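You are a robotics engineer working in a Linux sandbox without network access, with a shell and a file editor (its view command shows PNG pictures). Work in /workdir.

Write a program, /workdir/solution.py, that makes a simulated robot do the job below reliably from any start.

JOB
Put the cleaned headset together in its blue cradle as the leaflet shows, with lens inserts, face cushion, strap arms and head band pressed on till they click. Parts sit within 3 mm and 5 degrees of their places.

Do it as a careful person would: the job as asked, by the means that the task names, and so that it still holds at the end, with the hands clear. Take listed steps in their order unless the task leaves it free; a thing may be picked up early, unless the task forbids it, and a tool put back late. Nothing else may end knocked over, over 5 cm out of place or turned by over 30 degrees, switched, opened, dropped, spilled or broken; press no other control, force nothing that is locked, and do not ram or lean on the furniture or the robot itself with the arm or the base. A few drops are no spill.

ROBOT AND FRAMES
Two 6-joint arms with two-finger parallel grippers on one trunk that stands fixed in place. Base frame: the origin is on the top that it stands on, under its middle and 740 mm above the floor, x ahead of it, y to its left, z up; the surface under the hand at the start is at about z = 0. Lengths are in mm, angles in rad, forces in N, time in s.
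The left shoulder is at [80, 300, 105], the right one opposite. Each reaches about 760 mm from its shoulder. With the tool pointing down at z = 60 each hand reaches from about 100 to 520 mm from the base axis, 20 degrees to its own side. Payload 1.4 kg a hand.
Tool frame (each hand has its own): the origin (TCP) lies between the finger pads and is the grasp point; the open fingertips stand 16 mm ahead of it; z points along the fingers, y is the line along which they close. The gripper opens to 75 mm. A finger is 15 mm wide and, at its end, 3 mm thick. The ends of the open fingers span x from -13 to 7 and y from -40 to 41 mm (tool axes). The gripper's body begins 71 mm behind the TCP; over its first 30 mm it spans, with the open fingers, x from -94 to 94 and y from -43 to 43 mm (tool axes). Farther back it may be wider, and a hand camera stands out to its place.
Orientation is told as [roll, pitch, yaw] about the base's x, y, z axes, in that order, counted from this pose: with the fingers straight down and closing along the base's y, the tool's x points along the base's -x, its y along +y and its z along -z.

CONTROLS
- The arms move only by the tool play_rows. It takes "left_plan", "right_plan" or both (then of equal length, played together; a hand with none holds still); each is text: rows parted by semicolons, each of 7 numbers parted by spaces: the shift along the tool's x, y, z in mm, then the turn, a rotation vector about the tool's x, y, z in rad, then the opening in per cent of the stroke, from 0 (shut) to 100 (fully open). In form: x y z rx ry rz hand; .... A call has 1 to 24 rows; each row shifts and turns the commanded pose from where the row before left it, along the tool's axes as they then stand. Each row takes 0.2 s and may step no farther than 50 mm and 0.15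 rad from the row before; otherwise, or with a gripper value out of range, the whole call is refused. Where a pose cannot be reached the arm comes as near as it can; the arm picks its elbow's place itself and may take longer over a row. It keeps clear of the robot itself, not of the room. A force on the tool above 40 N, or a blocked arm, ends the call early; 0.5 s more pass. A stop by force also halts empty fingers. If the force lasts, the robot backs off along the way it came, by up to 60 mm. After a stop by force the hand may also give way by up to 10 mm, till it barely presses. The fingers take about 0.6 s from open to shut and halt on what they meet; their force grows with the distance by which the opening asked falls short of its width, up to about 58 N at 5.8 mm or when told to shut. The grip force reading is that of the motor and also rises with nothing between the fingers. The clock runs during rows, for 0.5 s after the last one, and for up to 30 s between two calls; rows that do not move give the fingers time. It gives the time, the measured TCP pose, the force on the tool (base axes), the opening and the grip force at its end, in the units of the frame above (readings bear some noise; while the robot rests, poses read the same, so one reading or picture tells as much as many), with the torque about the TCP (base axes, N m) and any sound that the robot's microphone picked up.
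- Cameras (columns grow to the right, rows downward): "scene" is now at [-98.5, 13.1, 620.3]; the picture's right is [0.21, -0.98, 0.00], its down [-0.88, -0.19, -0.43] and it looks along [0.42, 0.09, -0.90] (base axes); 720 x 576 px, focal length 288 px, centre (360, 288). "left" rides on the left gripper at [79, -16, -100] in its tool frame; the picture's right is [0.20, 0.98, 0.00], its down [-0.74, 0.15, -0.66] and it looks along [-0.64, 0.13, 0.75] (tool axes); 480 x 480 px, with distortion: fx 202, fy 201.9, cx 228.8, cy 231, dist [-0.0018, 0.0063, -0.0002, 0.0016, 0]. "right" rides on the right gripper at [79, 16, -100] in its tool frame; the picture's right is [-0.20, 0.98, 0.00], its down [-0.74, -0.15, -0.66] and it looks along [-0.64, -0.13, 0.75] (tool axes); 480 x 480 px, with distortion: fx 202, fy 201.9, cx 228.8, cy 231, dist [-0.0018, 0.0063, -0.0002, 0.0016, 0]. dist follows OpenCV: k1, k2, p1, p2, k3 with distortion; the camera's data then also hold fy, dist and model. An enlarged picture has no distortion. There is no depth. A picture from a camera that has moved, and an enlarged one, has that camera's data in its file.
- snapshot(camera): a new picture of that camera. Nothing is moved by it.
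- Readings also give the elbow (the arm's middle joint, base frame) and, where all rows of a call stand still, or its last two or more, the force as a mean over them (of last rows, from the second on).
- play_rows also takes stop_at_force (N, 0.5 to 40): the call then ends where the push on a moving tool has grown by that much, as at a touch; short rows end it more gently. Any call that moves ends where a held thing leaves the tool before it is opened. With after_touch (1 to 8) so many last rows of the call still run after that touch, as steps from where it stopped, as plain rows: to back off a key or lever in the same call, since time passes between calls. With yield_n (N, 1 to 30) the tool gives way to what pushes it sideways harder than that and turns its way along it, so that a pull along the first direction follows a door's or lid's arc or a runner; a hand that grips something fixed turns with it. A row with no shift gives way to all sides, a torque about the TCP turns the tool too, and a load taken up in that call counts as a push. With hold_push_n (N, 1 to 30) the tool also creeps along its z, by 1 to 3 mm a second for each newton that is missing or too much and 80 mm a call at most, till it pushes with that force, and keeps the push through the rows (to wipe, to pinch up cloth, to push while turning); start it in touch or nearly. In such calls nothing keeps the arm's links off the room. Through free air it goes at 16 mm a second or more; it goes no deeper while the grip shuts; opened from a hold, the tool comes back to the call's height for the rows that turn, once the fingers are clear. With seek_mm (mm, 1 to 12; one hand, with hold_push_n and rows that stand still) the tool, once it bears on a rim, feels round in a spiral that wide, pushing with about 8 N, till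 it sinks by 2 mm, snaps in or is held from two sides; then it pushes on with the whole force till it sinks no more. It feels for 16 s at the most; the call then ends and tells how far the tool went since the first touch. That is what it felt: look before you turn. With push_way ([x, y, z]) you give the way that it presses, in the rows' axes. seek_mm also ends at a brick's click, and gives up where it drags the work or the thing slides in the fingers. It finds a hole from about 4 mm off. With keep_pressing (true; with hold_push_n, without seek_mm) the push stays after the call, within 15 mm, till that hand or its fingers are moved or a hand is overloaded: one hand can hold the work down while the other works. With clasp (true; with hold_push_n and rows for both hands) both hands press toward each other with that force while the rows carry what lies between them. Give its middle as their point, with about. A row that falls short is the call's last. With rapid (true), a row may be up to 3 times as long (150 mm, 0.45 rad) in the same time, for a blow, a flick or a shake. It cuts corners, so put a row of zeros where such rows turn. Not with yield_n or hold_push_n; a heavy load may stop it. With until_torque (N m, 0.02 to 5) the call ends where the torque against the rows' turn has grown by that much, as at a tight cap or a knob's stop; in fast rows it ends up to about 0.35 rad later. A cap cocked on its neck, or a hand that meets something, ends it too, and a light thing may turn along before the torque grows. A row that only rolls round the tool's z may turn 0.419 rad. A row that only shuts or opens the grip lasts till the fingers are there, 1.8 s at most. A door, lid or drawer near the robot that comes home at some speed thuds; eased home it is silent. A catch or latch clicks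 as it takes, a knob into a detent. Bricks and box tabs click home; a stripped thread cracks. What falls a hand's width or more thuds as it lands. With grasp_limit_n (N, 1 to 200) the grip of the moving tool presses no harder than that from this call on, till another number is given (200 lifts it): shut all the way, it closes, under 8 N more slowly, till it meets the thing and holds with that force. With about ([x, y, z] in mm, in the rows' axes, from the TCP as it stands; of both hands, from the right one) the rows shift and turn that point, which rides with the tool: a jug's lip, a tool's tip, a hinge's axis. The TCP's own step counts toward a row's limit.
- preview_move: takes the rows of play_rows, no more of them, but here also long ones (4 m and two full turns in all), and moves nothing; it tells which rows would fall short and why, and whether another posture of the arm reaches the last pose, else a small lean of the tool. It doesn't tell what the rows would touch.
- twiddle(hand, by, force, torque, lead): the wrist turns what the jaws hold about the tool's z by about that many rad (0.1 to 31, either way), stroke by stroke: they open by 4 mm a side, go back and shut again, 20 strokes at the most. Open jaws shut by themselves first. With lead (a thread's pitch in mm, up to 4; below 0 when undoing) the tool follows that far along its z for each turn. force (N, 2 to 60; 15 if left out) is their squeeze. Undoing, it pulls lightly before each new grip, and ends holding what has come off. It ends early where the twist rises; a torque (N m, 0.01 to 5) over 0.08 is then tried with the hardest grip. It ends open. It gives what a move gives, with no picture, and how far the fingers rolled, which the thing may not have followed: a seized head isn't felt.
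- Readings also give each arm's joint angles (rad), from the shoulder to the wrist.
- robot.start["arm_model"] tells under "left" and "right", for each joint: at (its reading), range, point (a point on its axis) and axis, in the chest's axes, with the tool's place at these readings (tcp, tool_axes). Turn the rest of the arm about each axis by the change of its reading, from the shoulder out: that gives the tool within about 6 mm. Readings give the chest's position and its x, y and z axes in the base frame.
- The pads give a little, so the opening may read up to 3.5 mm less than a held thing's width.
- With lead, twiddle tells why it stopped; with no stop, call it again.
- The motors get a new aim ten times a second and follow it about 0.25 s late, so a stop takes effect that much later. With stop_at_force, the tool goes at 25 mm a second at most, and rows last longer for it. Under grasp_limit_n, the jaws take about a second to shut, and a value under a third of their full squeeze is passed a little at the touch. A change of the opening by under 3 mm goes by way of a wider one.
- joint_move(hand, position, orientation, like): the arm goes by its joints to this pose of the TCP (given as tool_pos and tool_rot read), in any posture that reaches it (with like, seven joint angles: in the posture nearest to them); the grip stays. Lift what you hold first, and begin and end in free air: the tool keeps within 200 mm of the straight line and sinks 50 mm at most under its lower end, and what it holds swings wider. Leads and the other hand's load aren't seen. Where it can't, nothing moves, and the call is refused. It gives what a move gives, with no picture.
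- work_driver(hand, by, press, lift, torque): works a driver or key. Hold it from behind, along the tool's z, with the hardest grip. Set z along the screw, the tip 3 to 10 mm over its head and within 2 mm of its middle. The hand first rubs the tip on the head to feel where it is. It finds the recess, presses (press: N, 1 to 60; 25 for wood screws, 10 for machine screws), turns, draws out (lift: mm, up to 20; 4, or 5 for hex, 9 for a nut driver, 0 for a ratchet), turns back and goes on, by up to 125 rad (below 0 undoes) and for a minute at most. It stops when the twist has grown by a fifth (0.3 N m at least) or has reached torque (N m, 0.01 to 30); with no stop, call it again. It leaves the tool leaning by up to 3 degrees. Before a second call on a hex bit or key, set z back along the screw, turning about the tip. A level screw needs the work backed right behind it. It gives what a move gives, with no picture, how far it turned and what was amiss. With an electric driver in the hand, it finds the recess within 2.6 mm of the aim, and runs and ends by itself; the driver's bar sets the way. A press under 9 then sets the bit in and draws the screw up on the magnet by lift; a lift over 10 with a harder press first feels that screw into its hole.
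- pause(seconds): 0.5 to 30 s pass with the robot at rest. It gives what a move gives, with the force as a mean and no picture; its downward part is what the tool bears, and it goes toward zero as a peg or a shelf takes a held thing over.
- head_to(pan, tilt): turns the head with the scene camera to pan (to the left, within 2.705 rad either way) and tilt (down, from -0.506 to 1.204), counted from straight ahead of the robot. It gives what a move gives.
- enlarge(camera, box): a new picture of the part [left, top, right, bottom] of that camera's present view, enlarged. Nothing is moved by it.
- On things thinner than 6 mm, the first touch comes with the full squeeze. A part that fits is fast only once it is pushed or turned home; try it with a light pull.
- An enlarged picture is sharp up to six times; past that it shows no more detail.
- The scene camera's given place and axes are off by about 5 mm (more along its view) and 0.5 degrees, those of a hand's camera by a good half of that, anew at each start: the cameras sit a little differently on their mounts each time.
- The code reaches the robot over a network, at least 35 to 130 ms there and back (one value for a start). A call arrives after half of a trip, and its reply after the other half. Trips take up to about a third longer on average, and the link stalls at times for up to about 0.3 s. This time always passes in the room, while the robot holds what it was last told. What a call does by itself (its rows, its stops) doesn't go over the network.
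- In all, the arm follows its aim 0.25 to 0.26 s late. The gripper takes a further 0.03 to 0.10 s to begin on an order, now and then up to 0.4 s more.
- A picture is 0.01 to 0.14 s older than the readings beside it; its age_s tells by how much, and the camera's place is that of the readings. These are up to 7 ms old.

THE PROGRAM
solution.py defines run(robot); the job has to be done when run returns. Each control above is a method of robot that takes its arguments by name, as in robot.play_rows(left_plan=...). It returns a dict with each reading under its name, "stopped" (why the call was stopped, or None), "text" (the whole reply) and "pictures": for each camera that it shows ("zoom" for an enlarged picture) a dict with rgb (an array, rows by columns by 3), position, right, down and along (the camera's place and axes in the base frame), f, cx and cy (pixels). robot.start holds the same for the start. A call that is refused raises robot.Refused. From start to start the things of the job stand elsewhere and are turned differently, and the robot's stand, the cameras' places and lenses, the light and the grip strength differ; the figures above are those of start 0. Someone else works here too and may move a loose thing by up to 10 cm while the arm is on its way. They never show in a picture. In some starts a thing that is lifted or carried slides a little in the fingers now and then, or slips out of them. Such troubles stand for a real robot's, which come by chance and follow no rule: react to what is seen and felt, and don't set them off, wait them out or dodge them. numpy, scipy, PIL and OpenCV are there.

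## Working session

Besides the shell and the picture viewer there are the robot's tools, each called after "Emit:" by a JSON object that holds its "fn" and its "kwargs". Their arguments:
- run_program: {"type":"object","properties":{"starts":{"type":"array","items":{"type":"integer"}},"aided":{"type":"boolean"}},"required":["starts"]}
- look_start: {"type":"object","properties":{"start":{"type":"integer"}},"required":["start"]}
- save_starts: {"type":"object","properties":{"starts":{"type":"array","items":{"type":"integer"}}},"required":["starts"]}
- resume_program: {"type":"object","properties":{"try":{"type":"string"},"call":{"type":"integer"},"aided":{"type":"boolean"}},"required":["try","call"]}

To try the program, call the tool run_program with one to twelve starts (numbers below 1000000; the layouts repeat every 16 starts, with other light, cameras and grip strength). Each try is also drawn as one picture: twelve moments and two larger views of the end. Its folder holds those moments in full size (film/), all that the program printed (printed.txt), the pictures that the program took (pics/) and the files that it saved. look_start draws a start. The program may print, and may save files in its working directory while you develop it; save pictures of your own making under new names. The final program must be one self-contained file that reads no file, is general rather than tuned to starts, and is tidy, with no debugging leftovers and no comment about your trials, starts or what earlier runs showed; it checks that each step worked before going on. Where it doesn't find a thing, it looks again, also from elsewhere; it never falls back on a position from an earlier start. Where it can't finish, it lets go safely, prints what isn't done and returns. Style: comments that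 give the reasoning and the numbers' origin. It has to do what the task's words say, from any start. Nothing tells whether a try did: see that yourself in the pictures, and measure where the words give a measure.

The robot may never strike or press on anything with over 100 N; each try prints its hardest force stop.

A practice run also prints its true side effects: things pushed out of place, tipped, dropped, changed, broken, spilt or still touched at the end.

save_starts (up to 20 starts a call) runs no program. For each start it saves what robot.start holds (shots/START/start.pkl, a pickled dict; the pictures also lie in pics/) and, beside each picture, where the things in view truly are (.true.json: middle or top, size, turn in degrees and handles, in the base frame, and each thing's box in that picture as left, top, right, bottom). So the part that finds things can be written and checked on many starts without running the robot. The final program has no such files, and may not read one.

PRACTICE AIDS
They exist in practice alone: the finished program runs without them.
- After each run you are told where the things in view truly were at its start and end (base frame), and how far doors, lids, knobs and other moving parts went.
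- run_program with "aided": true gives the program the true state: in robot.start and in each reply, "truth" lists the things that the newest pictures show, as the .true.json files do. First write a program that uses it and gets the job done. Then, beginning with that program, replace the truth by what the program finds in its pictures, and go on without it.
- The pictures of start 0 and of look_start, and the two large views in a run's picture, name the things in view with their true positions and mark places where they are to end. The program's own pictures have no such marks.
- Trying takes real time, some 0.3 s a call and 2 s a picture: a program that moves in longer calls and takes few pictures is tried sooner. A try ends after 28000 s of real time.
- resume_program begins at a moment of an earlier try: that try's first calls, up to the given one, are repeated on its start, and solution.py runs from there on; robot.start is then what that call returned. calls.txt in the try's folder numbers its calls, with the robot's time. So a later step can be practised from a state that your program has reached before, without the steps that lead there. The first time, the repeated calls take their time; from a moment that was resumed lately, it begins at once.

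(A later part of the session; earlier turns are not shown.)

```bash
cd /workdir
cat > dev/kin.py <<'EOF'
import numpy as np
from scipy.spatial.transform import Rotation as Rot
DOWN=np.diag([-1.,1,-1])
def rpy(r): return Rot.from_euler('xyz',r).as_matrix()@DOWN
def rx(a):c,s=np.cos(a),np.sin(a);return np.array([[1,0,0],[0,c,-s],[0,s,c]])
def ry(a):c,s=np.cos(a),np.sin(a);return np.array([[c,0,s],[0,1,0],[-s,0,c]])
def rz(a):c,s=np.cos(a),np.sin(a);return np.array([[c,-s,0],[s,c,0],[0,0,1]])
def fk(q,side,P):
    s=1 if side=='left' else -1
    L1,L2,L3,off,L4,z0,x0,oy=P
    R=rz(-s*q[0]);p=np.array([60,300*s,z0])+R@[x0,0,0]
    R=R@ry(q[1]);p=p+R@[0,0,L1]
    R=R@ry(q[2]);p=p+R@[-60,0,L2]
    R=R@ry(q[3]);p=p+R@[0,0,L3]
    R=R@rx(-s*(q[4]-np.pi/2))@rz(-s*q[5])
    return p+R@[off,oy,L4],R
if __name__=='__main__':
    import pickle
    from scipy.optimize import least_squares
    D=[]
    for s in range(16):
        st=pickle.load(open(f'shots/{s}/start.pkl','rb'))
        for side in('left','right'):
            m=st['arm_model'][side];D.append((side,np.delete(m['at'],2),np.array(m['tcp'])+[0,0,105],np.array(m['tool_axes']).T))
    def res(P): return np.concatenate([fk(q,s,P)[0]-p for s,q,p,R in D])
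    P0=[264,245,74.1,44.2,166.2,105,20,0]
    print(np.abs(res(P0)).max())
    r=least_squares(lambda P:np.r_[res(P),0.05*(P-np.array(P0))],P0);print(r.x,np.abs(r.fun).max())
    print(max(np.abs(fk(q,s,P0)[1]-R).max() for s,q,p,R in D))
    L=pickle.load(open('runs/003_start1/log.pkl','rb'))
    for l in L[::12]:
        p,R=fk(np.delete(l['left_joint angles'],2),'left',r.x)
        print(np.round(p-l['left_tool_pos'],2),np.round(Rot.from_matrix(R@rpy(l['left_tool_rot']).T).as_rotvec(),4))
    st=pickle.load(open(f'shots/5/start.pkl','rb'));print(st['left_tool_rot'],st['left_joint angles'],np.round(rpy(st['left_tool_rot']).T,3),st['arm_model']['left']['tool_axes'])
    for s in range(0,16,3):
        st=pickle.load(open(f'shots/{s}/start.pkl','rb'))
        for side in('left','right'):
            c=st['pictures'][side];R=rpy(st[side+'_tool_rot'])
            print(side,np.round(R.T@(c['position']-st[side+'_tool_pos']),1),np.round(R.T@c['right'],3),np.round(R.T@c['along'],3),c['f'],c['cx'],c['cy'],c.get('dist'))
EOF
python3 dev/kin.py
```

```text
0.2767030274347917
[ 2.63963279e+02  2.45055831e+02  7.41865138e+01  4.40192844e+01
  1.66074435e+02  1.05045898e+02  1.99857468e+01 -5.50946225e-03] 0.08925621626798375
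0.00019586975353150758
[0.3  0.01 0.14] [ 0.0001 -0.0022 -0.    ]
[-0.1  -0.09  0.38] [-0.0001 -0.0012 -0.    ]
[-0.3  -0.34 -0.32] [-0.      0.0028 -0.    ]
[-0.08  0.13  0.12] [-0.0001  0.0008 -0.    ]
[0.18 0.15 0.3 ] [-0.     -0.0012 -0.001 ]
[-0.17  0.12  0.21] [ 0.0004 -0.001   0.002 ]
[-0.004, 0.009, 0.018] [-1.089, 0.396, 0.0, 1.415, 1.335, 1.576, -1.072] [[-1.    -0.018  0.009]
 [-0.018  1.    -0.004]
 [-0.009 -0.004 -1.   ]] [[-0.9998, -0.0182, 0.0079], [-0.0182, 0.9998, -0.0028], [-0.0079, -0.0029, -1.0]]
left [  78.9  -15.4 -100.5] [ 0.203  0.979 -0.001] [-0.643  0.134  0.754] 202.0 228.8 231.0 [-0.0018  0.0063 -0.0002  0.0016  0.    ]
right [ 76.9  17.1 -99.3] [-0.203  0.979 -0.   ] [-0.643 -0.133  0.754] 202.0 228.8 231.0 [-0.0018  0.0063 -0.0002  0.0016  0.    ]
left [  77.4  -16.1 -100.7] [ 0.201  0.98  -0.   ] [-0.642  0.132  0.756] 202.0 228.8 231.0 [-0.0018  0.0063 -0.0002  0.0016  0.    ]
right [ 77.4  15.1 -99. ] [-0.204  0.979  0.001] [-0.642 -0.135  0.754] 202.0 228.8 231.0 [-0.0018  0.0063 -0.0002  0.0016  0.    ]
left [  78.   -16.3 -100.4] [ 0.204  0.979 -0.   ] [-0.644  0.135  0.753] 202.0 228.8 231.0 [-0.0018  0.0063 -0.0002  0.0016  0.    ]
right [ 78.2  15.  -99.4] [-0.202  0.979 -0.001] [-0.644 -0.132  0.754] 202.0 228.8 231.0 [-0.0018  0.0063 -0.0002  0.0016  0.    ]
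left [  79.5  -17.6 -100.6] [ 0.203  0.979 -0.002] [-0.643  0.135  0.754] 202.0 228.8 231.0 [-0.0018  0.0063 -0.0002  0.0016  0.    ]
right [ 80.6  16.7 -98.9] [-0.203  0.979 -0.002] [-0.644 -0.131  0.754] 202.0 228.8 231.0 [-0.0018  0.0063 -0.0002  0.0016  0.    ]
left [  78.8  -17.7 -100.2] [0.203 0.979 0.   ] [-0.643  0.133  0.754] 202.0 228.8 231.0 [-0.0018  0.0063 -0.0002  0.0016  0.    ]
right [ 80.   16.  -99.4] [-0.203  0.979  0.001] [-0.642 -0.134  0.755] 202.0 228.8 231.0 [-0.0018  0.0063 -0.0002  0.0016  0.    ]
left [  79.9  -16.7 -100.2] [0.201 0.98  0.001] [-0.645  0.132  0.752] 202.0 228.8 231.0 [-0.0018  0.0063 -0.0002  0.0016  0.    ]
right [ 80.1  17.6 -98.9] [-0.205  0.979  0.001] [-0.645 -0.135  0.752] 202.0 228.8 231.0 [-0.0018  0.0063 -0.0002  0.0016  0.    ]
```

```bash
cd /workdir; cat > dev/base.py <<'EOF'
import numpy as np, cv2, time, pickle
from scipy.spatial.transform import Rotation as Rot
DOWN=np.diag([-1.,1,-1])
def rx(a):c,s=np.cos(a),np.sin(a);return np.array([[1,0,0],[0,c,-s],[0,s,c]])
def ry(a):c,s=np.cos(a),np.sin(a);return np.array([[c,0,s],[0,1,0],[-s,0,c]])
def rz(a):c,s=np.cos(a),np.sin(a);return np.array([[c,-s,0],[s,c,0],[0,0,1]])
def pose(p=(0,0,0),R=np.eye(3)):
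    T=np.eye(4);T[:3,:3]=R;T[:3,3]=p;return T
def inv(T): return pose(-T[:3,:3].T@T[:3,3],T[:3,:3].T)
def apply(T,P): return np.asarray(P,float)@T[:3,:3].T+T[:3,3]
def rotvec(R): return Rot.from_matrix(R).as_rotvec()
def expm(v): return cv2.Rodrigues(np.asarray(v,float))[0]
def wrap(a): return (a+np.pi)%(2*np.pi)-np.pi
SIGN={'left':1,'right':-1}
LO=np.array([-2.583,-1.536,0.035,-1.536,0.035,-2.059]);HI=np.array([3.019,2.059,3.054,1.536,3.107,2.059])
def fk(side,q):
    s=SIGN[side]
    R=rz(-s*q[0]);p=np.array([60,300*s,105.])+R@[20,0,0]
    R=R@ry(q[1]);p=p+R@[0,0,264]
    R=R@ry(q[2]);p=p+R@[-60,0,245]
    R=R@ry(q[3]);p=p+R@[0,0,74.2]
    R=R@rx(-s*(q[4]-np.pi/2))@rz(-s*q[5])
    return pose(p+R@[44,0,166.1],R)
def ik(side,T):
    s=SIGN[side];R=T[:3,:3]
    w=T[:3,3]-R@[44,0,166.1]-[60,300*s,105]
    az=np.arctan2(w[1],w[0]);M=rz(-az)@R
    a=-np.arcsin(np.clip(M[1,2],-1,1));pitch=np.arctan2(M[0,2],M[2,2])%(2*np.pi)
    roll=np.arctan2(M[1,0],M[1,1])
    r=np.hypot(w[0],w[1])-20-74.2*np.sin(pitch);h=w[2]-74.2*np.cos(pitch)
    L=np.hypot(245,60);c=(r*r+h*h-264**2-L*L)/(2*264*L)
    if abs(c)>1: return None
    e=np.arccos(c);q1=np.arctan2(r,h)-np.arctan2(L*np.sin(e),264+L*c);q2=e+np.arctan2(60,245)
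    return np.array([-s*az,q1,q2,pitch-q1-q2,np.pi/2-s*a,-s*roll])
def margin(q): return -1 if q is None else min((q-LO).min(),(HI-q).min(),q[2]-0.5)
def read_pose(r,side): return pose(r[side+'_tool_pos'],Rot.from_euler('xyz',r[side+'_tool_rot']).as_matrix()@DOWN)
def cam_pose(p): 
    u,_,v=np.linalg.svd(np.c_[p['right'],p['down'],p['along']]);return pose(p['position'],u@v)
class Arm:
    def __init__(s,robot,side):
        s.robot=robot;s.side=side;s.last=robot.start;s.cmd=read_pose(robot.start,side);s.open=100
        s.mount=inv(s.cmd)@cam_pose(robot.start['pictures'][side]);s.log=[]
    @property
    def T(s): return read_pose(s.last,s.side)
    def play(s,poses,**k):
        for i in range(0,len(poses),24):
            rows=[]
            for T in poses[i:i+24]:
                d=inv(s.cmd)@T;v=np.round(np.r_[d[:3,3],rotvec(d[:3,:3])],5)
                rows.append(' '.join('%.5f'%x for x in v)+' %.1f'%s.open);s.cmd=s.cmd@pose(v[:3],expm(v[3:]))
            s.last=s.robot.play_rows(**{s.side+'_plan':';'.join(rows)},**k)
            s.log.append((s.cmd.copy(),{a:b for a,b in s.last.items() if a!='pictures'}))
            if s.last['stopped']: print('STOP',s.last['stopped']);break
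        return s.last
    def line(s,T,step=25,hold=1,**k):
        d=inv(s.cmd)@T;v=rotvec(d[:3,:3]);n=int(max(np.linalg.norm(d[:3,3])/step,np.linalg.norm(v)/0.1))+1
        return s.play([s.cmd@pose(d[:3,3]*t,expm(v*t)) for t in np.arange(1,n+1)/n]+[T]*hold,**k)
    def joints(s,q,hold=1):
        q0=ik(s.side,s.cmd);n=int(max(np.abs(q-q0).sum()/0.14,np.abs(q-q0)[:3].sum()*550/45))+1
        return s.play([fk(s.side,q0+(q-q0)*t) for t in np.arange(1,n+1)/n]+[fk(s.side,q)]*hold)
def project(p,X,T=None):
    c=apply(inv(cam_pose(p) if T is None else T),X);return c[:,:2]/c[:,2:]*p['f']+[p['cx'],p['cy']]
def corners(th):
    c=np.array([[a,b,d] for a in(-.5,.5) for b in(-.5,.5) for d in(-.5,.5)])*th['size']
    return apply(pose(th['centre'],rz(np.radians(th['yaw']))),c)
EOF
cat > dev/collect1.py <<'EOF'
def run(robot):
    rng=np.random.default_rng(int(abs(robot.start['head pan, tilt'][0])*1000))
    arms={s:Arm(robot,s) for s in SIGN}
    things=robot.start['truth'];shots=[]
    def keep(r,kind,name,side=None):
        p=list(r['pictures'].values())[0]
        shots.append(dict(pic=p,kind=kind,name=name,read={k:v for k,v in arms[side].last.items() if k!='pictures'} if side else None))
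    def home(a): a.joints(np.array([-0.9,0.1,1.4,1.1,np.pi/2,0]))
    for a in arms.values():
        q=ik(a.side,a.cmd);a.joints(np.array([q[0],0.1,1.4,1.1,np.pi/2,0]));home(a)
    r=robot.snapshot(camera='scene');keep(r,'scene','all');sp=r['pictures']['scene'];things=r['truth']
    def box(uv,m,W,H):
        lo=uv.min(0)-m;hi=uv.max(0)+m
        return [int(max(0,lo[0])),int(max(0,lo[1])),int(min(W,hi[0])),int(min(H,hi[1]))]
    for th in things:
        if th['name']=='leaflet':continue
        keep(robot.enlarge(camera='scene',box=box(project(sp,corners(th)),16 if 'visor' in th['name'] else 8,720,576)),'scene',th['name'])
    done=set()
    for th in things:
        if th['name'] in('leaflet','slotted block') or th['name'] in done:continue
        done.add(th['name'])
        c=np.array(th['centre'])
        for side in (SIGN if 'visor' in th['name'] else ['left' if c[1]>0 else 'right']):
            a=arms[side];cands=[]
            for i in range(20000):
                az=rng.uniform(-np.pi,np.pi);el=rng.uniform(0.3,1.5);d=rng.uniform(170,270)
                along=-np.array([np.cos(az)*np.cos(el),np.sin(az)*np.cos(el),np.sin(el)])
                right=np.cross(along,[0,0,1]);right/=np.linalg.norm(right)
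                C=pose(c-d*along,np.c_[right,np.cross(along,right),along]@rz(rng.uniform(-.6,.6))@rx(-0.45))
                T=C@inv(a.mount);q=ik(side,T)
                if margin(q)<0.08 or T[2,3]<165 or C[2,3]<165 or T[0,3]>440 or T[0,3]<100 or C[0,3]>440 or C[0,3]<70 or apply(T,[-44,0,-166])[0]>440:continue
                cands.append((along,q))
                if len(cands)>200:break
            if not cands:continue
            sel=[cands[0]]
            for k in range(6): sel.append(min(cands,key=lambda c:max(c[0]@s[0] for s in sel)))
            for al,q in sel:
                q0=ik(side,a.cmd)
                up=lambda q:np.array([q[0],0.1,1.4,1.1,q[4],q[5]])
                a.joints(up(q0),0);a.joints(up(q),0);a.joints(q,3)
                r=robot.snapshot(camera=side);keep(r,side+'full',th['name'],side)
                try:keep(robot.enlarge(camera=side,box=box(project(r['pictures'][side],corners(th)),22,480,480)),side,th['name'],side)
                except robot.Refused as e:print(e)
            a.joints(up(ik(side,a.cmd)),0);home(a)
    pickle.dump(dict(shots=shots,things=things,logs={s:a.log for s,a in arms.items()},start=robot.start),open('data.pkl','wb'))
    print(len(shots))
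EOF
cat dev/base.py dev/collect1.py > solution.py; python3 - <<'EOF'
import sys;sys.path.insert(0,'dev')
from base import *
for side in SIGN:
  for i in range(5):
    q=np.random.uniform([-1,0,.6,-1,.5,-2],[1,1,2,1.5,2.5,2]);print(np.abs(ik(side,fk(side,q))-q).max().round(6),end=' ')
print(fk('left',[0,0.1,1.4,1.1,np.pi/2,0]).round(2))
EOF
```

```text
0.0 0.0 0.0 0.0 0.0 0.0 0.0 0.0 0.0 0.0 [[ -0.86   0.     0.52 432.67]
 [  0.     1.     0.   300.  ]
 [ -0.52   0.    -0.86 216.27]
 [  0.     0.     0.     1.  ]]
```

Emit:
{"fn": "run_program", "kwargs": {"starts": [1], "aided": true}}

```text
start 1: the program ran to its end; ended at 226 s after 96 calls; force stops 0; side effects: none; picture: runs/004_start1/film.png
truly, at the start (base frame, mm): spacer frame middle [411.0, 316.0, 5.0], turned 29.0 degrees; lens insert middle [162.0, 84.0, 7.0], turned -31.0 degrees; strap arm middle [229.0, -105.0, 68.0], turned -96.0 degrees; lens insert middle [453.0, 78.0, 7.0], turned -104.0 degrees; strap arm middle [223.0, -161.0, 68.0], turned -96.0 degrees; face cushion middle [363.0, -153.0, 16.0], turned 176.0 degrees; head band middle [365.0, -351.0, 46.0], turned -16.0 degrees; slotted block middle [226.0, -133.0, 15.0], turned -96.0 degrees; headset visor middle [310.0, 50.0, 39.0], turned -90.0 degrees; leaflet middle [619.0, 50.0, 133.0], turned -90.0 degrees
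truly, at the end (base frame, mm): spacer frame middle [411.0, 316.0, 5.0], turned 29.0 degrees; lens insert middle [162.0, 84.0, 7.0], turned -31.0 degrees; strap arm middle [229.0, -105.0, 68.0], turned -96.0 degrees; lens insert middle [453.0, 78.0, 7.0], turned -104.0 degrees; strap arm middle [223.0, -161.0, 68.0], turned -96.0 degrees; face cushion middle [363.0, -153.0, 16.0], turned 176.0 degrees; head band middle [365.0, -351.0, 46.0], turned -16.0 degrees
36
```

```bash
cd /workdir; cat > dev/mont.py <<'EOF'
import cv2,numpy as np
def mont(ims,cols,size,path,labels=None):
    out=[]
    for i,im in enumerate(ims):
        s=min(size[0]/im.shape[1],size[1]/im.shape[0]);t=cv2.resize(im,None,fx=s,fy=s,interpolation=cv2.INTER_AREA if s<1 else cv2.INTER_CUBIC)
        c=np.zeros((size[1],size[0],3),np.uint8);c[:t.shape[0],:t.shape[1]]=t[:size[1],:size[0]]
        cv2.putText(c,str(labels[i] if labels else i),(3,14),0,0.5,(255,255,0),1);out.append(c)
    while len(out)%cols:out.append(out[0]*0)
    cv2.imwrite(path,np.vstack([np.hstack(out[i:i+cols]) for i in range(0,len(out),cols)])[...,::-1])
EOF
python3 - <<'EOF'
import sys;sys.path.insert(0,'dev')
from mont import *;import pickle
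D=pickle.load(open('runs/004_start1/data.pkl','rb'))
print([t['name'] for t in D['things']])
S=[(i,s) for i,s in enumerate(D['shots']) if not s['kind'].endswith('full')]
mont([s['pic']['rgb'] for i,s in S],6,(260,240),'pics/a.png',[f"{i} {s['kind']}" for i,s in S])
EOF
```

```text
['spacer frame', 'lens insert', 'strap arm', 'lens insert', 'strap arm', 'face cushion', 'head band']
```

View /workdir/pics/a.png

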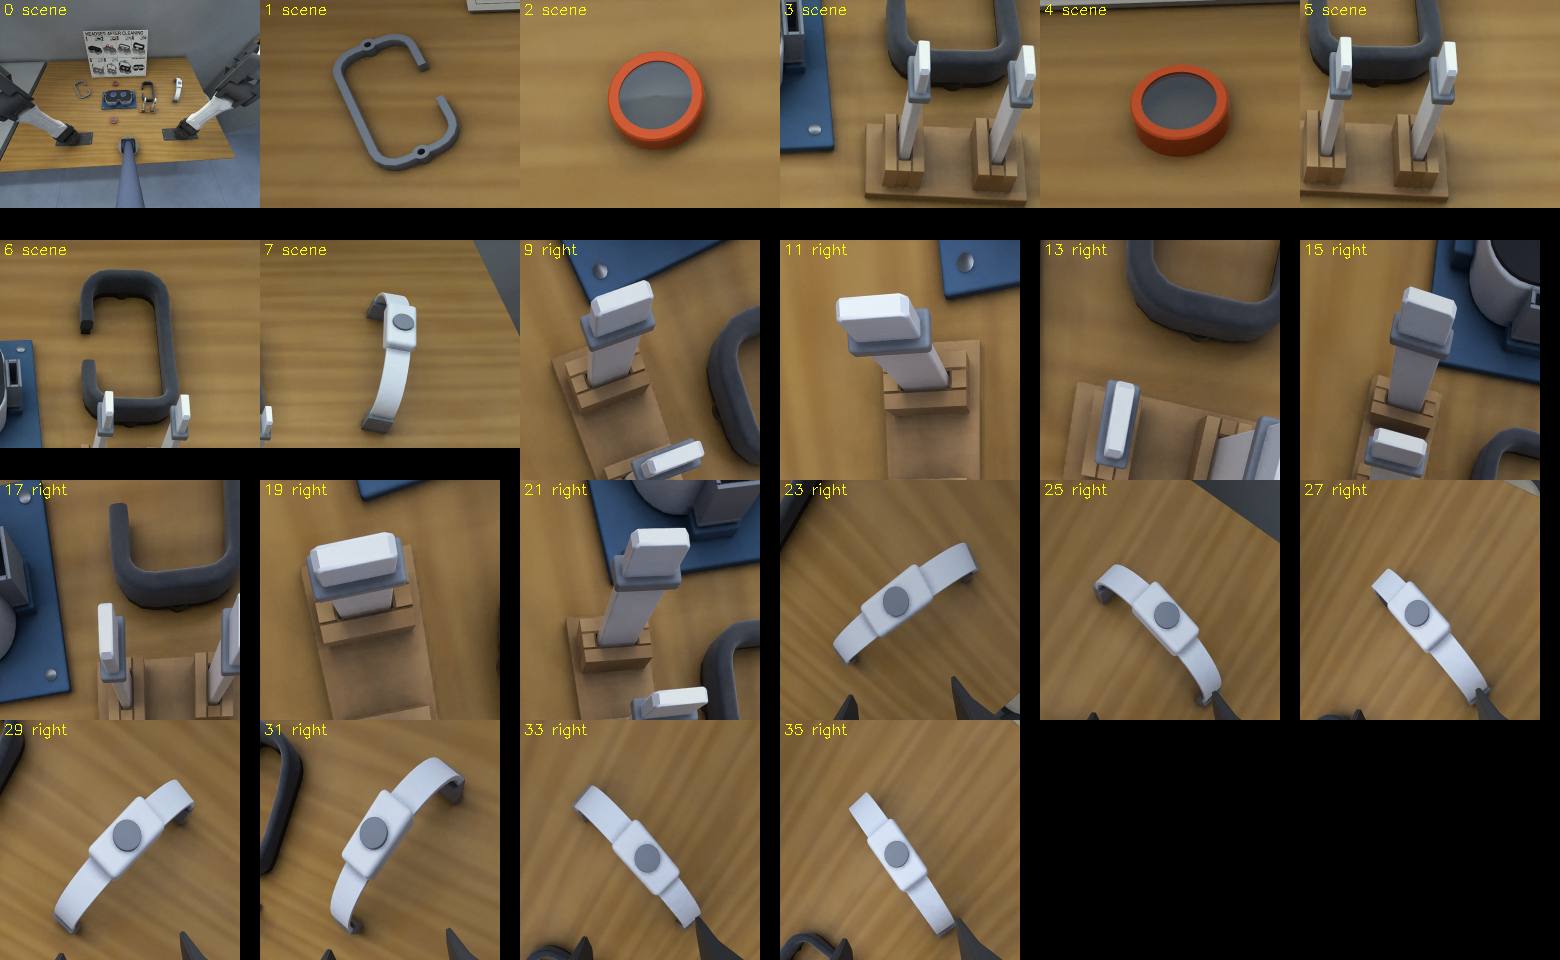

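```bash
cd /workdir; python3 - <<'EOF'
s=open('dev/collect1.py').read()
s=s.replace(";things=r['truth']",";things=r['truth']+[t for t in things if t['name'] in('headset visor',)]")
s=s.replace("d=rng.uniform(170,270)","d=rng.uniform(170,330)").replace("T[2,3]<165 or C[2,3]<165","T[2,3]<160 or C[2,3]<160")
s=s.replace("if th['name'] in('leaflet','slotted block') or","if th['name'] in('leaflet','slotted block','lens insert') or")
s=s.replace("    pickle.dump(","""    a=arms['left']
    for q in ([0.7,0.0,1.4,1.1,np.pi/2,0],[0.7,0.0,1.2,0.3,np.pi/2,1.57],[0.7,0.0,1.2,0.3,np.pi/2,0],[0.7,0.0,1.2,0.3,np.pi/2,-1.57]):
        for op in(100,0):
            a.open=op;a.joints(np.array(q),4)
            keep(robot.enlarge(camera='scene',box=box(project(sp,apply(a.T,[[0,0,-60]])),70,720,576)),'scene','gripper','left')
            keep(robot.snapshot(camera='left'),'leftfull','gripper','left')
    pickle.dump(""")
open('dev/collect1.py','w').write(s)
EOF
cat dev/base.py dev/collect1.py > solution.py
```

```text
(no output)
```

Emit:
{"fn": "run_program", "kwargs": {"starts": [4,11], "aided": true}}

```text
start 4: the program ran to its end; ended at 533 s after 330 calls; force stops 11, the hardest at 54 N; side effects: hs visor is still touched; picture: runs/005_start4/film.png
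truly, at the start (base frame, mm): spacer frame middle [418.0, 375.0, 5.0], turned -84.0 degrees; lens insert middle [438.0, 115.0, 7.0], turned 38.0 degrees; strap arm middle [243.0, -67.0, 68.0], turned -116.0 degrees; lens insert middle [242.0, 304.0, 7.0], turned -98.0 degrees; strap arm middle [218.0, -117.0, 68.0], turned -116.0 degrees; face cushion middle [405.0, -128.0, 16.0], turned -75.0 degrees; head band middle [396.0, -264.0, 46.0], turned -6.0 degrees; headset visor middle [310.0, 100.0, 39.0], turned -90.0 degrees; leaflet middle [607.0, 111.0, 133.0], turned -89.0 degrees; slotted block middle [231.0, -92.0, 15.0], turned -116.0 degrees
truly, at the end (base frame, mm): spacer frame middle [418.0, 375.0, 5.0], turned -84.0 degrees; lens insert middle [429.0, 144.0, 6.0], turned 43.0 degrees; strap arm middle [218.0, -63.0, 5.0], turned -9.0 degrees; lens insert middle [242.0, 304.0, 7.0], turned -98.0 degrees; strap arm middle [133.0, -112.0, 27.0], turned -131.0 degrees; face cushion middle [557.0, 76.0, 16.0], turned -69.0 degrees; head band middle [363.0, -249.0, 16.0], turned -30.0 degrees; leaflet middle [674.0, 287.0, 146.0], turned -90.0 degrees; headset visor middle [310.0, 100.0, 39.0], turned -90.0 degrees; slotted block middle [199.0, -131.0, 15.0], turned -120.0 degrees
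the commanded pose is now the measured one
STOP stopped in row 12 (right hand): the force on the tool passed its limit at 54 N (the readings are from after the stop); the commanded pose is now the measured one
STOP stopped in row 9 (right hand): the arm was blocked (hand on something outside); the commanded pose is now the measured one
STOP stopped in row 14 (right hand): the force on the tool passed its limit at 40 N (the readings are from after the stop); the commanded pose is now the measured one
STOP stopped in row 16 (right hand): the force on the tool passed its limit at 44 N (the readings are from after the stop); the commanded pose is now the measured one
STOP stopped in row 18 (right hand): the force on the tool passed its limit at 46 N (the readings are from after the stop); the commanded pose is now the measured one
STOP stopped in row 5 (right hand): the force on the tool passed its limit at 43 N (the readings are from after the stop); the commanded pose is now the measured one
STOP stopped in row 10 (right hand): the arm was blocked (upper arm on something outside); the commanded pose is now the measured one
STOP stopped in row 7 (right hand): the force on the tool passed its limit at 40 N (the readings are from after the stop); the commanded pose is now the measured one
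-293 is not a number from 0 to 480
STOP stopped in row 4 (right hand): the arm was blocked (upper arm on something outside); the commanded pose is now the measured one
STOP stopped in row 7 (right hand): the arm was blocked (upper arm on something outside); the commanded pose is now the measured one
-88 is not a number from 0 to 480
STOP stopped in row 17 (right hand): the arm was blocked (hand on something outside); the commanded pose is now the measured one
STOP stopped in row 7 (right hand): the arm was blocked (upper arm on something outside); the commanded pose is now the measured one
STOP stopped in row 3 (right hand): the arm was blocked (upper arm on something outside); the commanded pose is now the measured one
-184 is not a number from 0 to 480
573 is not a number from 0 to 480
STOP stopped in row 3 (right hand): the arm was blocked (upper arm on something outside); the commanded pose is now the measured one
STOP stopped in row 3 (right hand): the arm was blocked (hand on something outside); the commanded pose is now the measured one
STOP stopped in row 5 (right hand): the arm was blocked (forearm on something outside); the commanded pose is now the measured one
118

start 11: the program ran to its end; ended at 698 s after 335 calls; force stops 0; side effects: hs band is still touched; picture: runs/005_start11/film.png
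truly, at the start (base frame, mm): spacer frame middle [428.0, 327.0, 5.0], turned -74.0 degrees; lens insert middle [231.0, 259.0, 7.0], turned 98.0 degrees; strap arm middle [231.0, -158.0, 68.0], turned -90.0 degrees; strap arm middle [231.0, -214.0, 68.0], turned -90.0 degrees; face cushion middle [346.0, -175.0, 16.0], turned -94.0 degrees; head band middle [392.0, -333.0, 46.0], turned 165.0 degrees; slotted block middle [231.0, -186.0, 15.0], turned -90.0 degrees; headset visor middle [310.0, 50.0, 39.0], turned -90.0 degrees; leaflet middle [619.0, 50.0, 133.0], turned -90.0 degrees
truly, at the end (base frame, mm): spacer frame middle [428.0, 327.0, 5.0], turned -74.0 degrees; lens insert middle [231.0, 259.0, 7.0], turned 98.0 degrees; strap arm middle [231.0, -158.0, 68.0], turned -90.0 degrees; strap arm middle [231.0, -216.0, 68.0], turned -89.0 degrees; face cushion middle [346.0, -175.0, 16.0], turned -94.0 degrees; head band middle [332.0, -503.0, 17.0], turned 167.0 degrees; slotted block middle [231.0, -186.0, 15.0], turned -90.0 degrees
124
```

```bash
cd /workdir; ls runs; python3 - <<'EOF'
import sys,glob;sys.path.insert(0,'dev')
from mont import *;import pickle
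D=pickle.load(open(glob.glob('runs/*_start4/data.pkl')[0],'rb'))
S=[(i,s) for i,s in enumerate(D['shots']) if not s['kind'].endswith('full') and i>7]
mont([s['pic']['rgb'] for i,s in S],9,(200,200),'pics/a.png',[f"{i} {s['kind']}" for i,s in S])
EOF
```

```text
002_start0
003_start1
004_start1
005_start11
005_start4
```

View /workdir/pics/a.png

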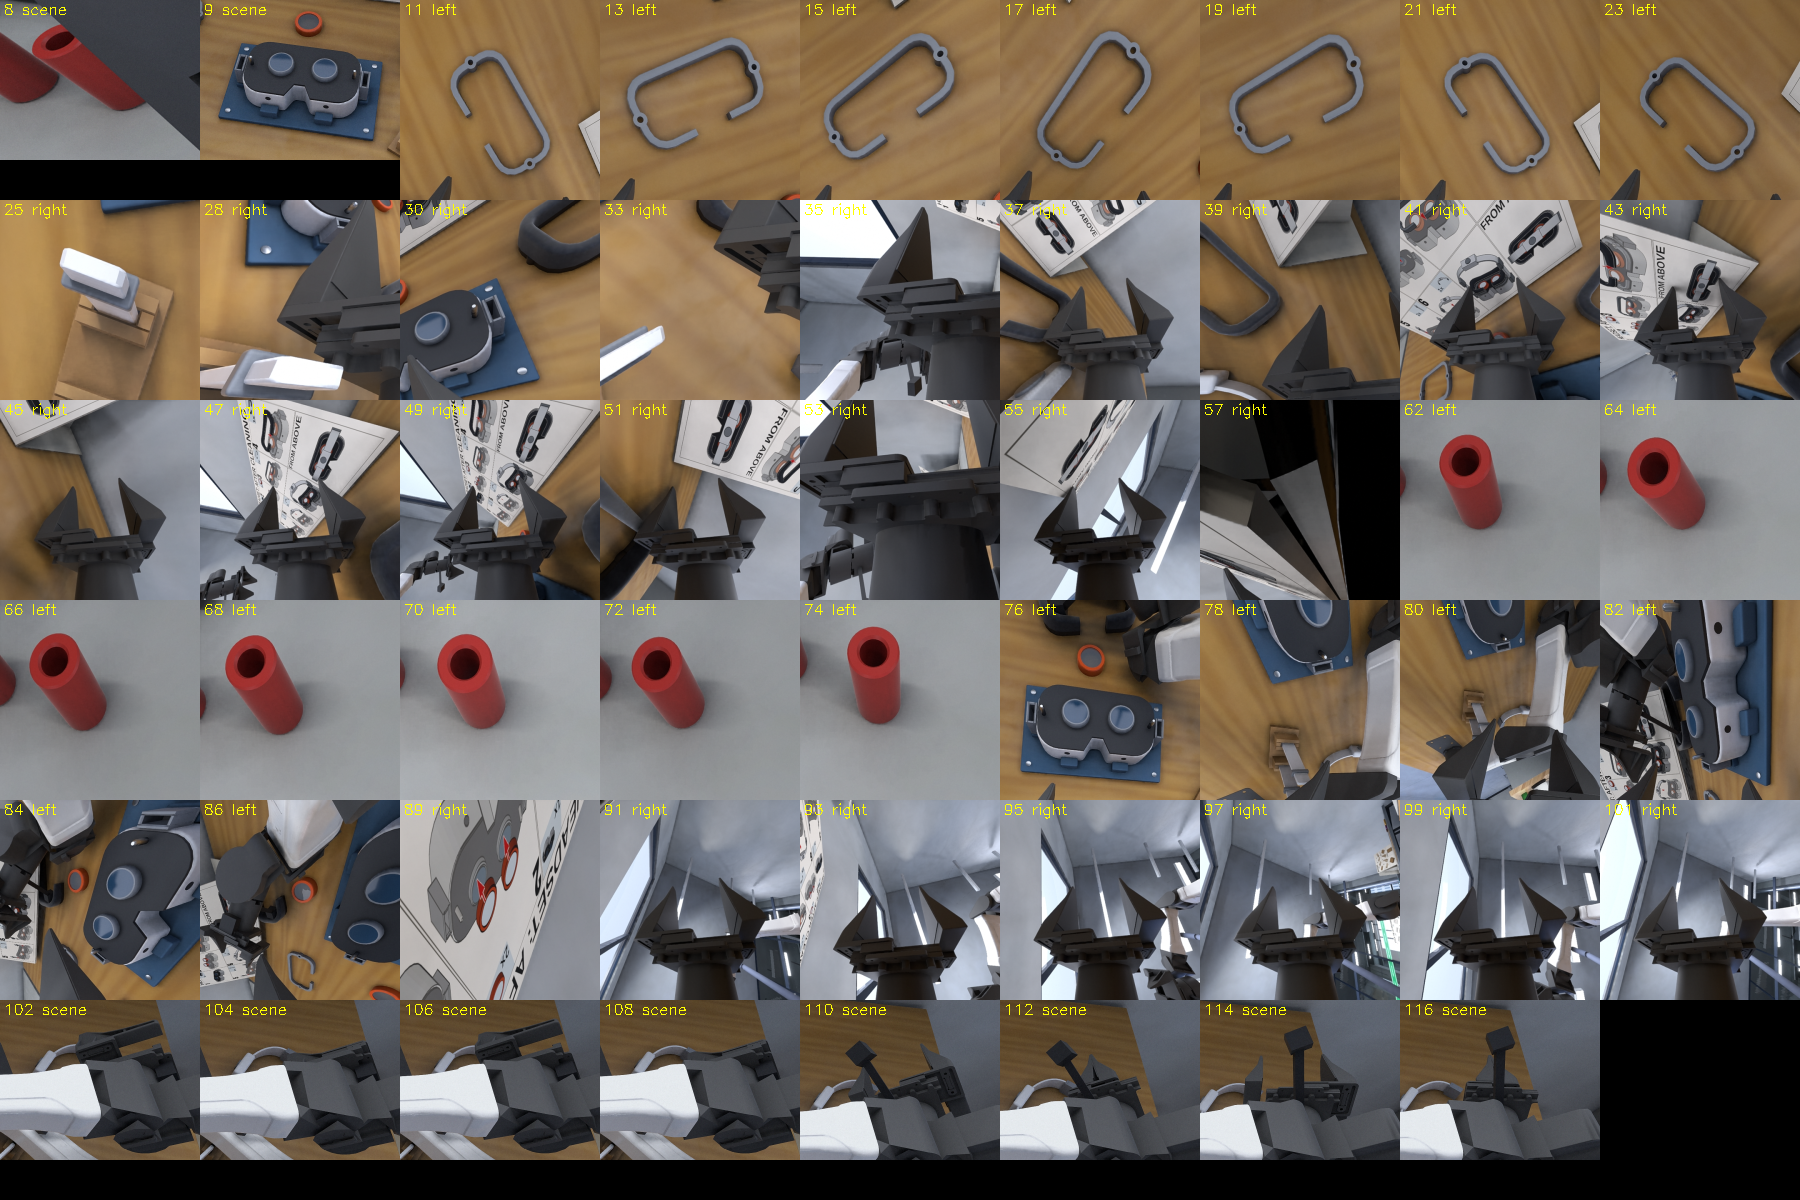

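```bash
cd /workdir; python3 - <<'EOF'
import sys,glob;sys.path.insert(0,'dev')
from base import *
np.set_printoptions(precision=2,suppress=True,linewidth=200)
for run in('005_start4','005_start11'):
  D=pickle.load(open(f'runs/{run}/data.pkl','rb'))
  for side in SIGN:
    n=0
    for i,(c,r) in enumerate(D['logs'][side]):
        T=read_pose(r,side);e=np.linalg.norm(c[:3,3]-T[:3,3])
        if e>40 or r['stopped'] or 'short' in r['text']:
            print(run,side,i,r['clock'],c[:3,3],T[:3,3],ik(side,c),np.delete(r[side+'_joint angles'],2),r['stopped'],[l for l in r['text'].split('\n') if 'short' in l]);n+=1
            if n>2:break
EOF
```

```text
005_start4 left 58 433.3 [346.67  61.87 216.32] [268.2  -8.9 242.6] [0.68 0.1  1.4  1.1  1.55 0.01] [ 1.2   0.09  1.39  1.13  1.92 -0.7 ] None ['left hand out of reach, approached as far as the arm can: row 13 (row 13: the arm would meet the other arm; short by 9.0 mm and 0.07 rad)']
005_start4 left 59 434.1 [445.42 246.09 285.18] [267.4  -9.2 242.1] [-0.22  0.1   1.4   1.1   0.89  1.21] [ 1.2   0.09  1.39  1.13  1.91 -0.69] None ['left hand out of reach, approached as far as the arm can: row 1 (row 1: the arm would meet the other arm; short by 9.0 mm and 0.105 rad)']
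005_start4 left 60 434.9 [320.34 218.08 162.6 ] [267.4  -9.2 242.2] [-0.22  0.11  1.86  1.44  0.89  1.21] [ 1.2   0.09  1.39  1.13  1.91 -0.69] None ['left hand out of reach, approached as far as the arm can: row 1 (row 1: the arm would meet the other arm; short by 33.0 mm and 0.14 rad)']
005_start4 right 8 120.5 [  0.16  84.72 310.46] [ 72.2  77.2 280.4] [ 2.13  0.1   1.4   1.1   2.42 -1.39] [ 1.9   0.08  1.41  1.11  2.24 -0.98] None ["right hand out of reach, approached as far as the arm can: row 16 (row 16: the arm would meet the robot's body; short by 7.0 mm and 0.052 rad)"]
005_start4 right 9 121.3 [ 117.24 -102.82  163.76] [ 72.5  77.3 280.9] [ 2.13 -0.29  2.31  1.44  2.42 -1.39] [ 1.9   0.08  1.41  1.11  2.24 -0.99] None ["right hand out of reach, approached as far as the arm can: row 1 (row 1: the arm would meet the robot's body; short by 16.0 mm and 0.052 rad)"]
005_start4 right 10 125.3 [  0.16  84.72 310.46] [148.4  62.5 538. ] [ 2.13  0.1   1.4   1.1   2.42 -1.39] [ 1.71  0.26  0.36  1.14  2.3  -0.98] None []
005_start11 right 94 606.9 [134.26  46.29 166.52] [120.5  93.5 277.9] [ 1.83  0.3   1.73  1.41  2.51 -1.86] [ 1.83  0.16  1.49  1.18  2.51 -1.84] None ["right hand out of reach, approached as far as the arm can: row 3 (row 3: the arm would meet the robot's body; short by 12.0 mm and 0.052 rad)"]
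005_start11 right 95 609.2 [121.16  96.66 333.04] [132.8  53.6 427. ] [ 1.83  0.1   1.4   1.1   2.51 -1.86] [ 1.82 -0.16  1.48  0.79  2.5  -1.85] None []
005_start11 right 96 614.6 [250.46  20.1  219.19] [241.1  39.4 286.7] [1.12 0.1  1.4  1.1  1.79 0.05] [ 1.02 -0.13  1.54  0.8   1.47  0.18] None []
```

View /workdir/runs/005_start11/film.png

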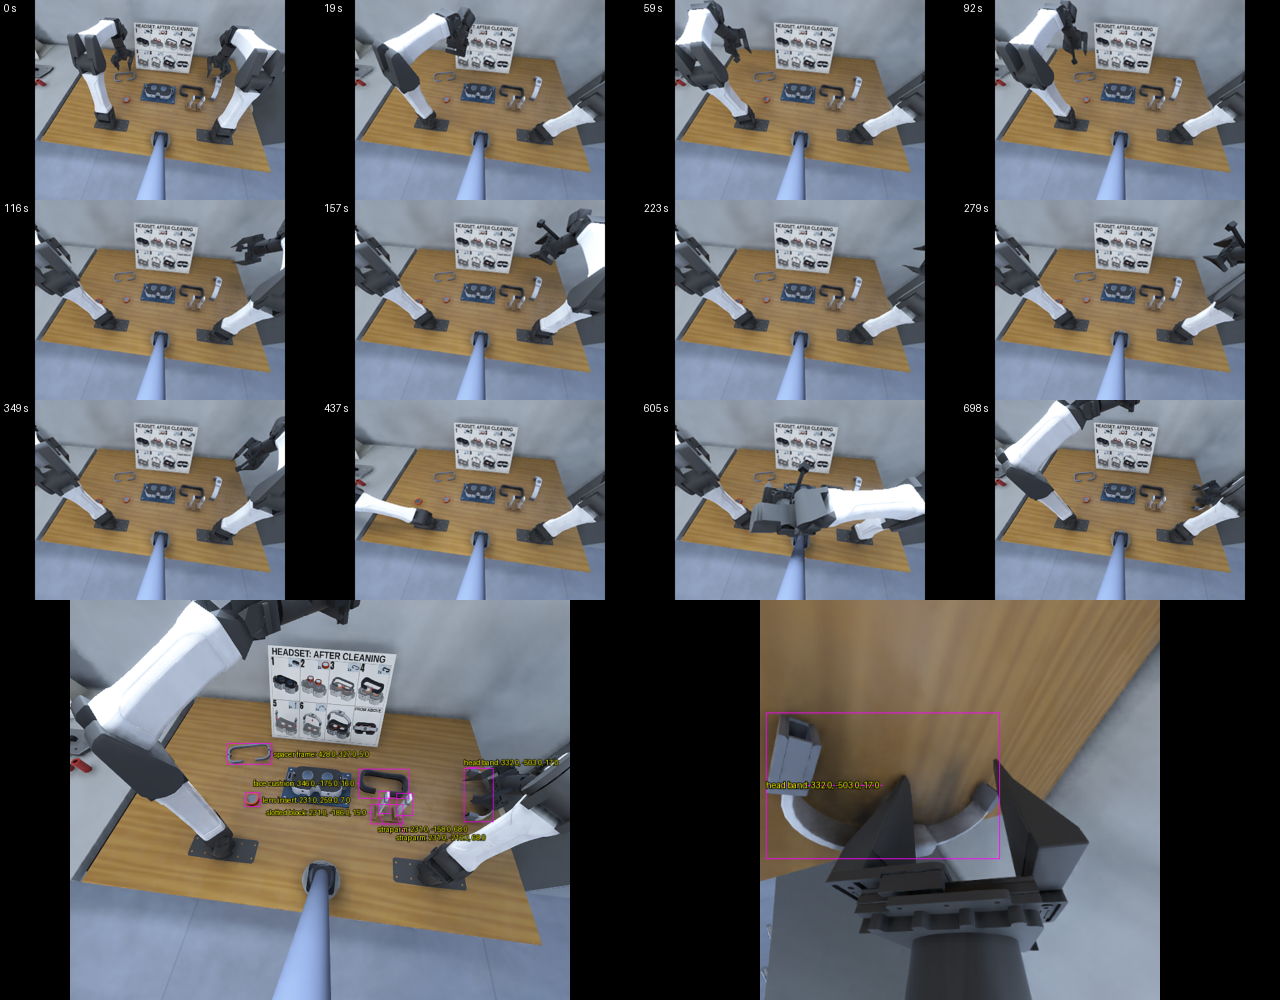

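```bash
cd /workdir
python3 - <<'EOF'
import sys,glob;sys.path.insert(0,'dev')
from mont import *;import pickle
D=pickle.load(open('runs/005_start11/data.pkl','rb'))
S=[(i,s) for i,s in enumerate(D['shots']) if not s['kind'].endswith('full') and i>7 and s['name'] in('face cushion','headset visor','gripper','head band')]
mont([s['pic']['rgb'] for i,s in S],8,(220,220),'pics/a.png',[f"{i} {s['kind']}" for i,s in S])
EOF
```

```text
(no output)
```

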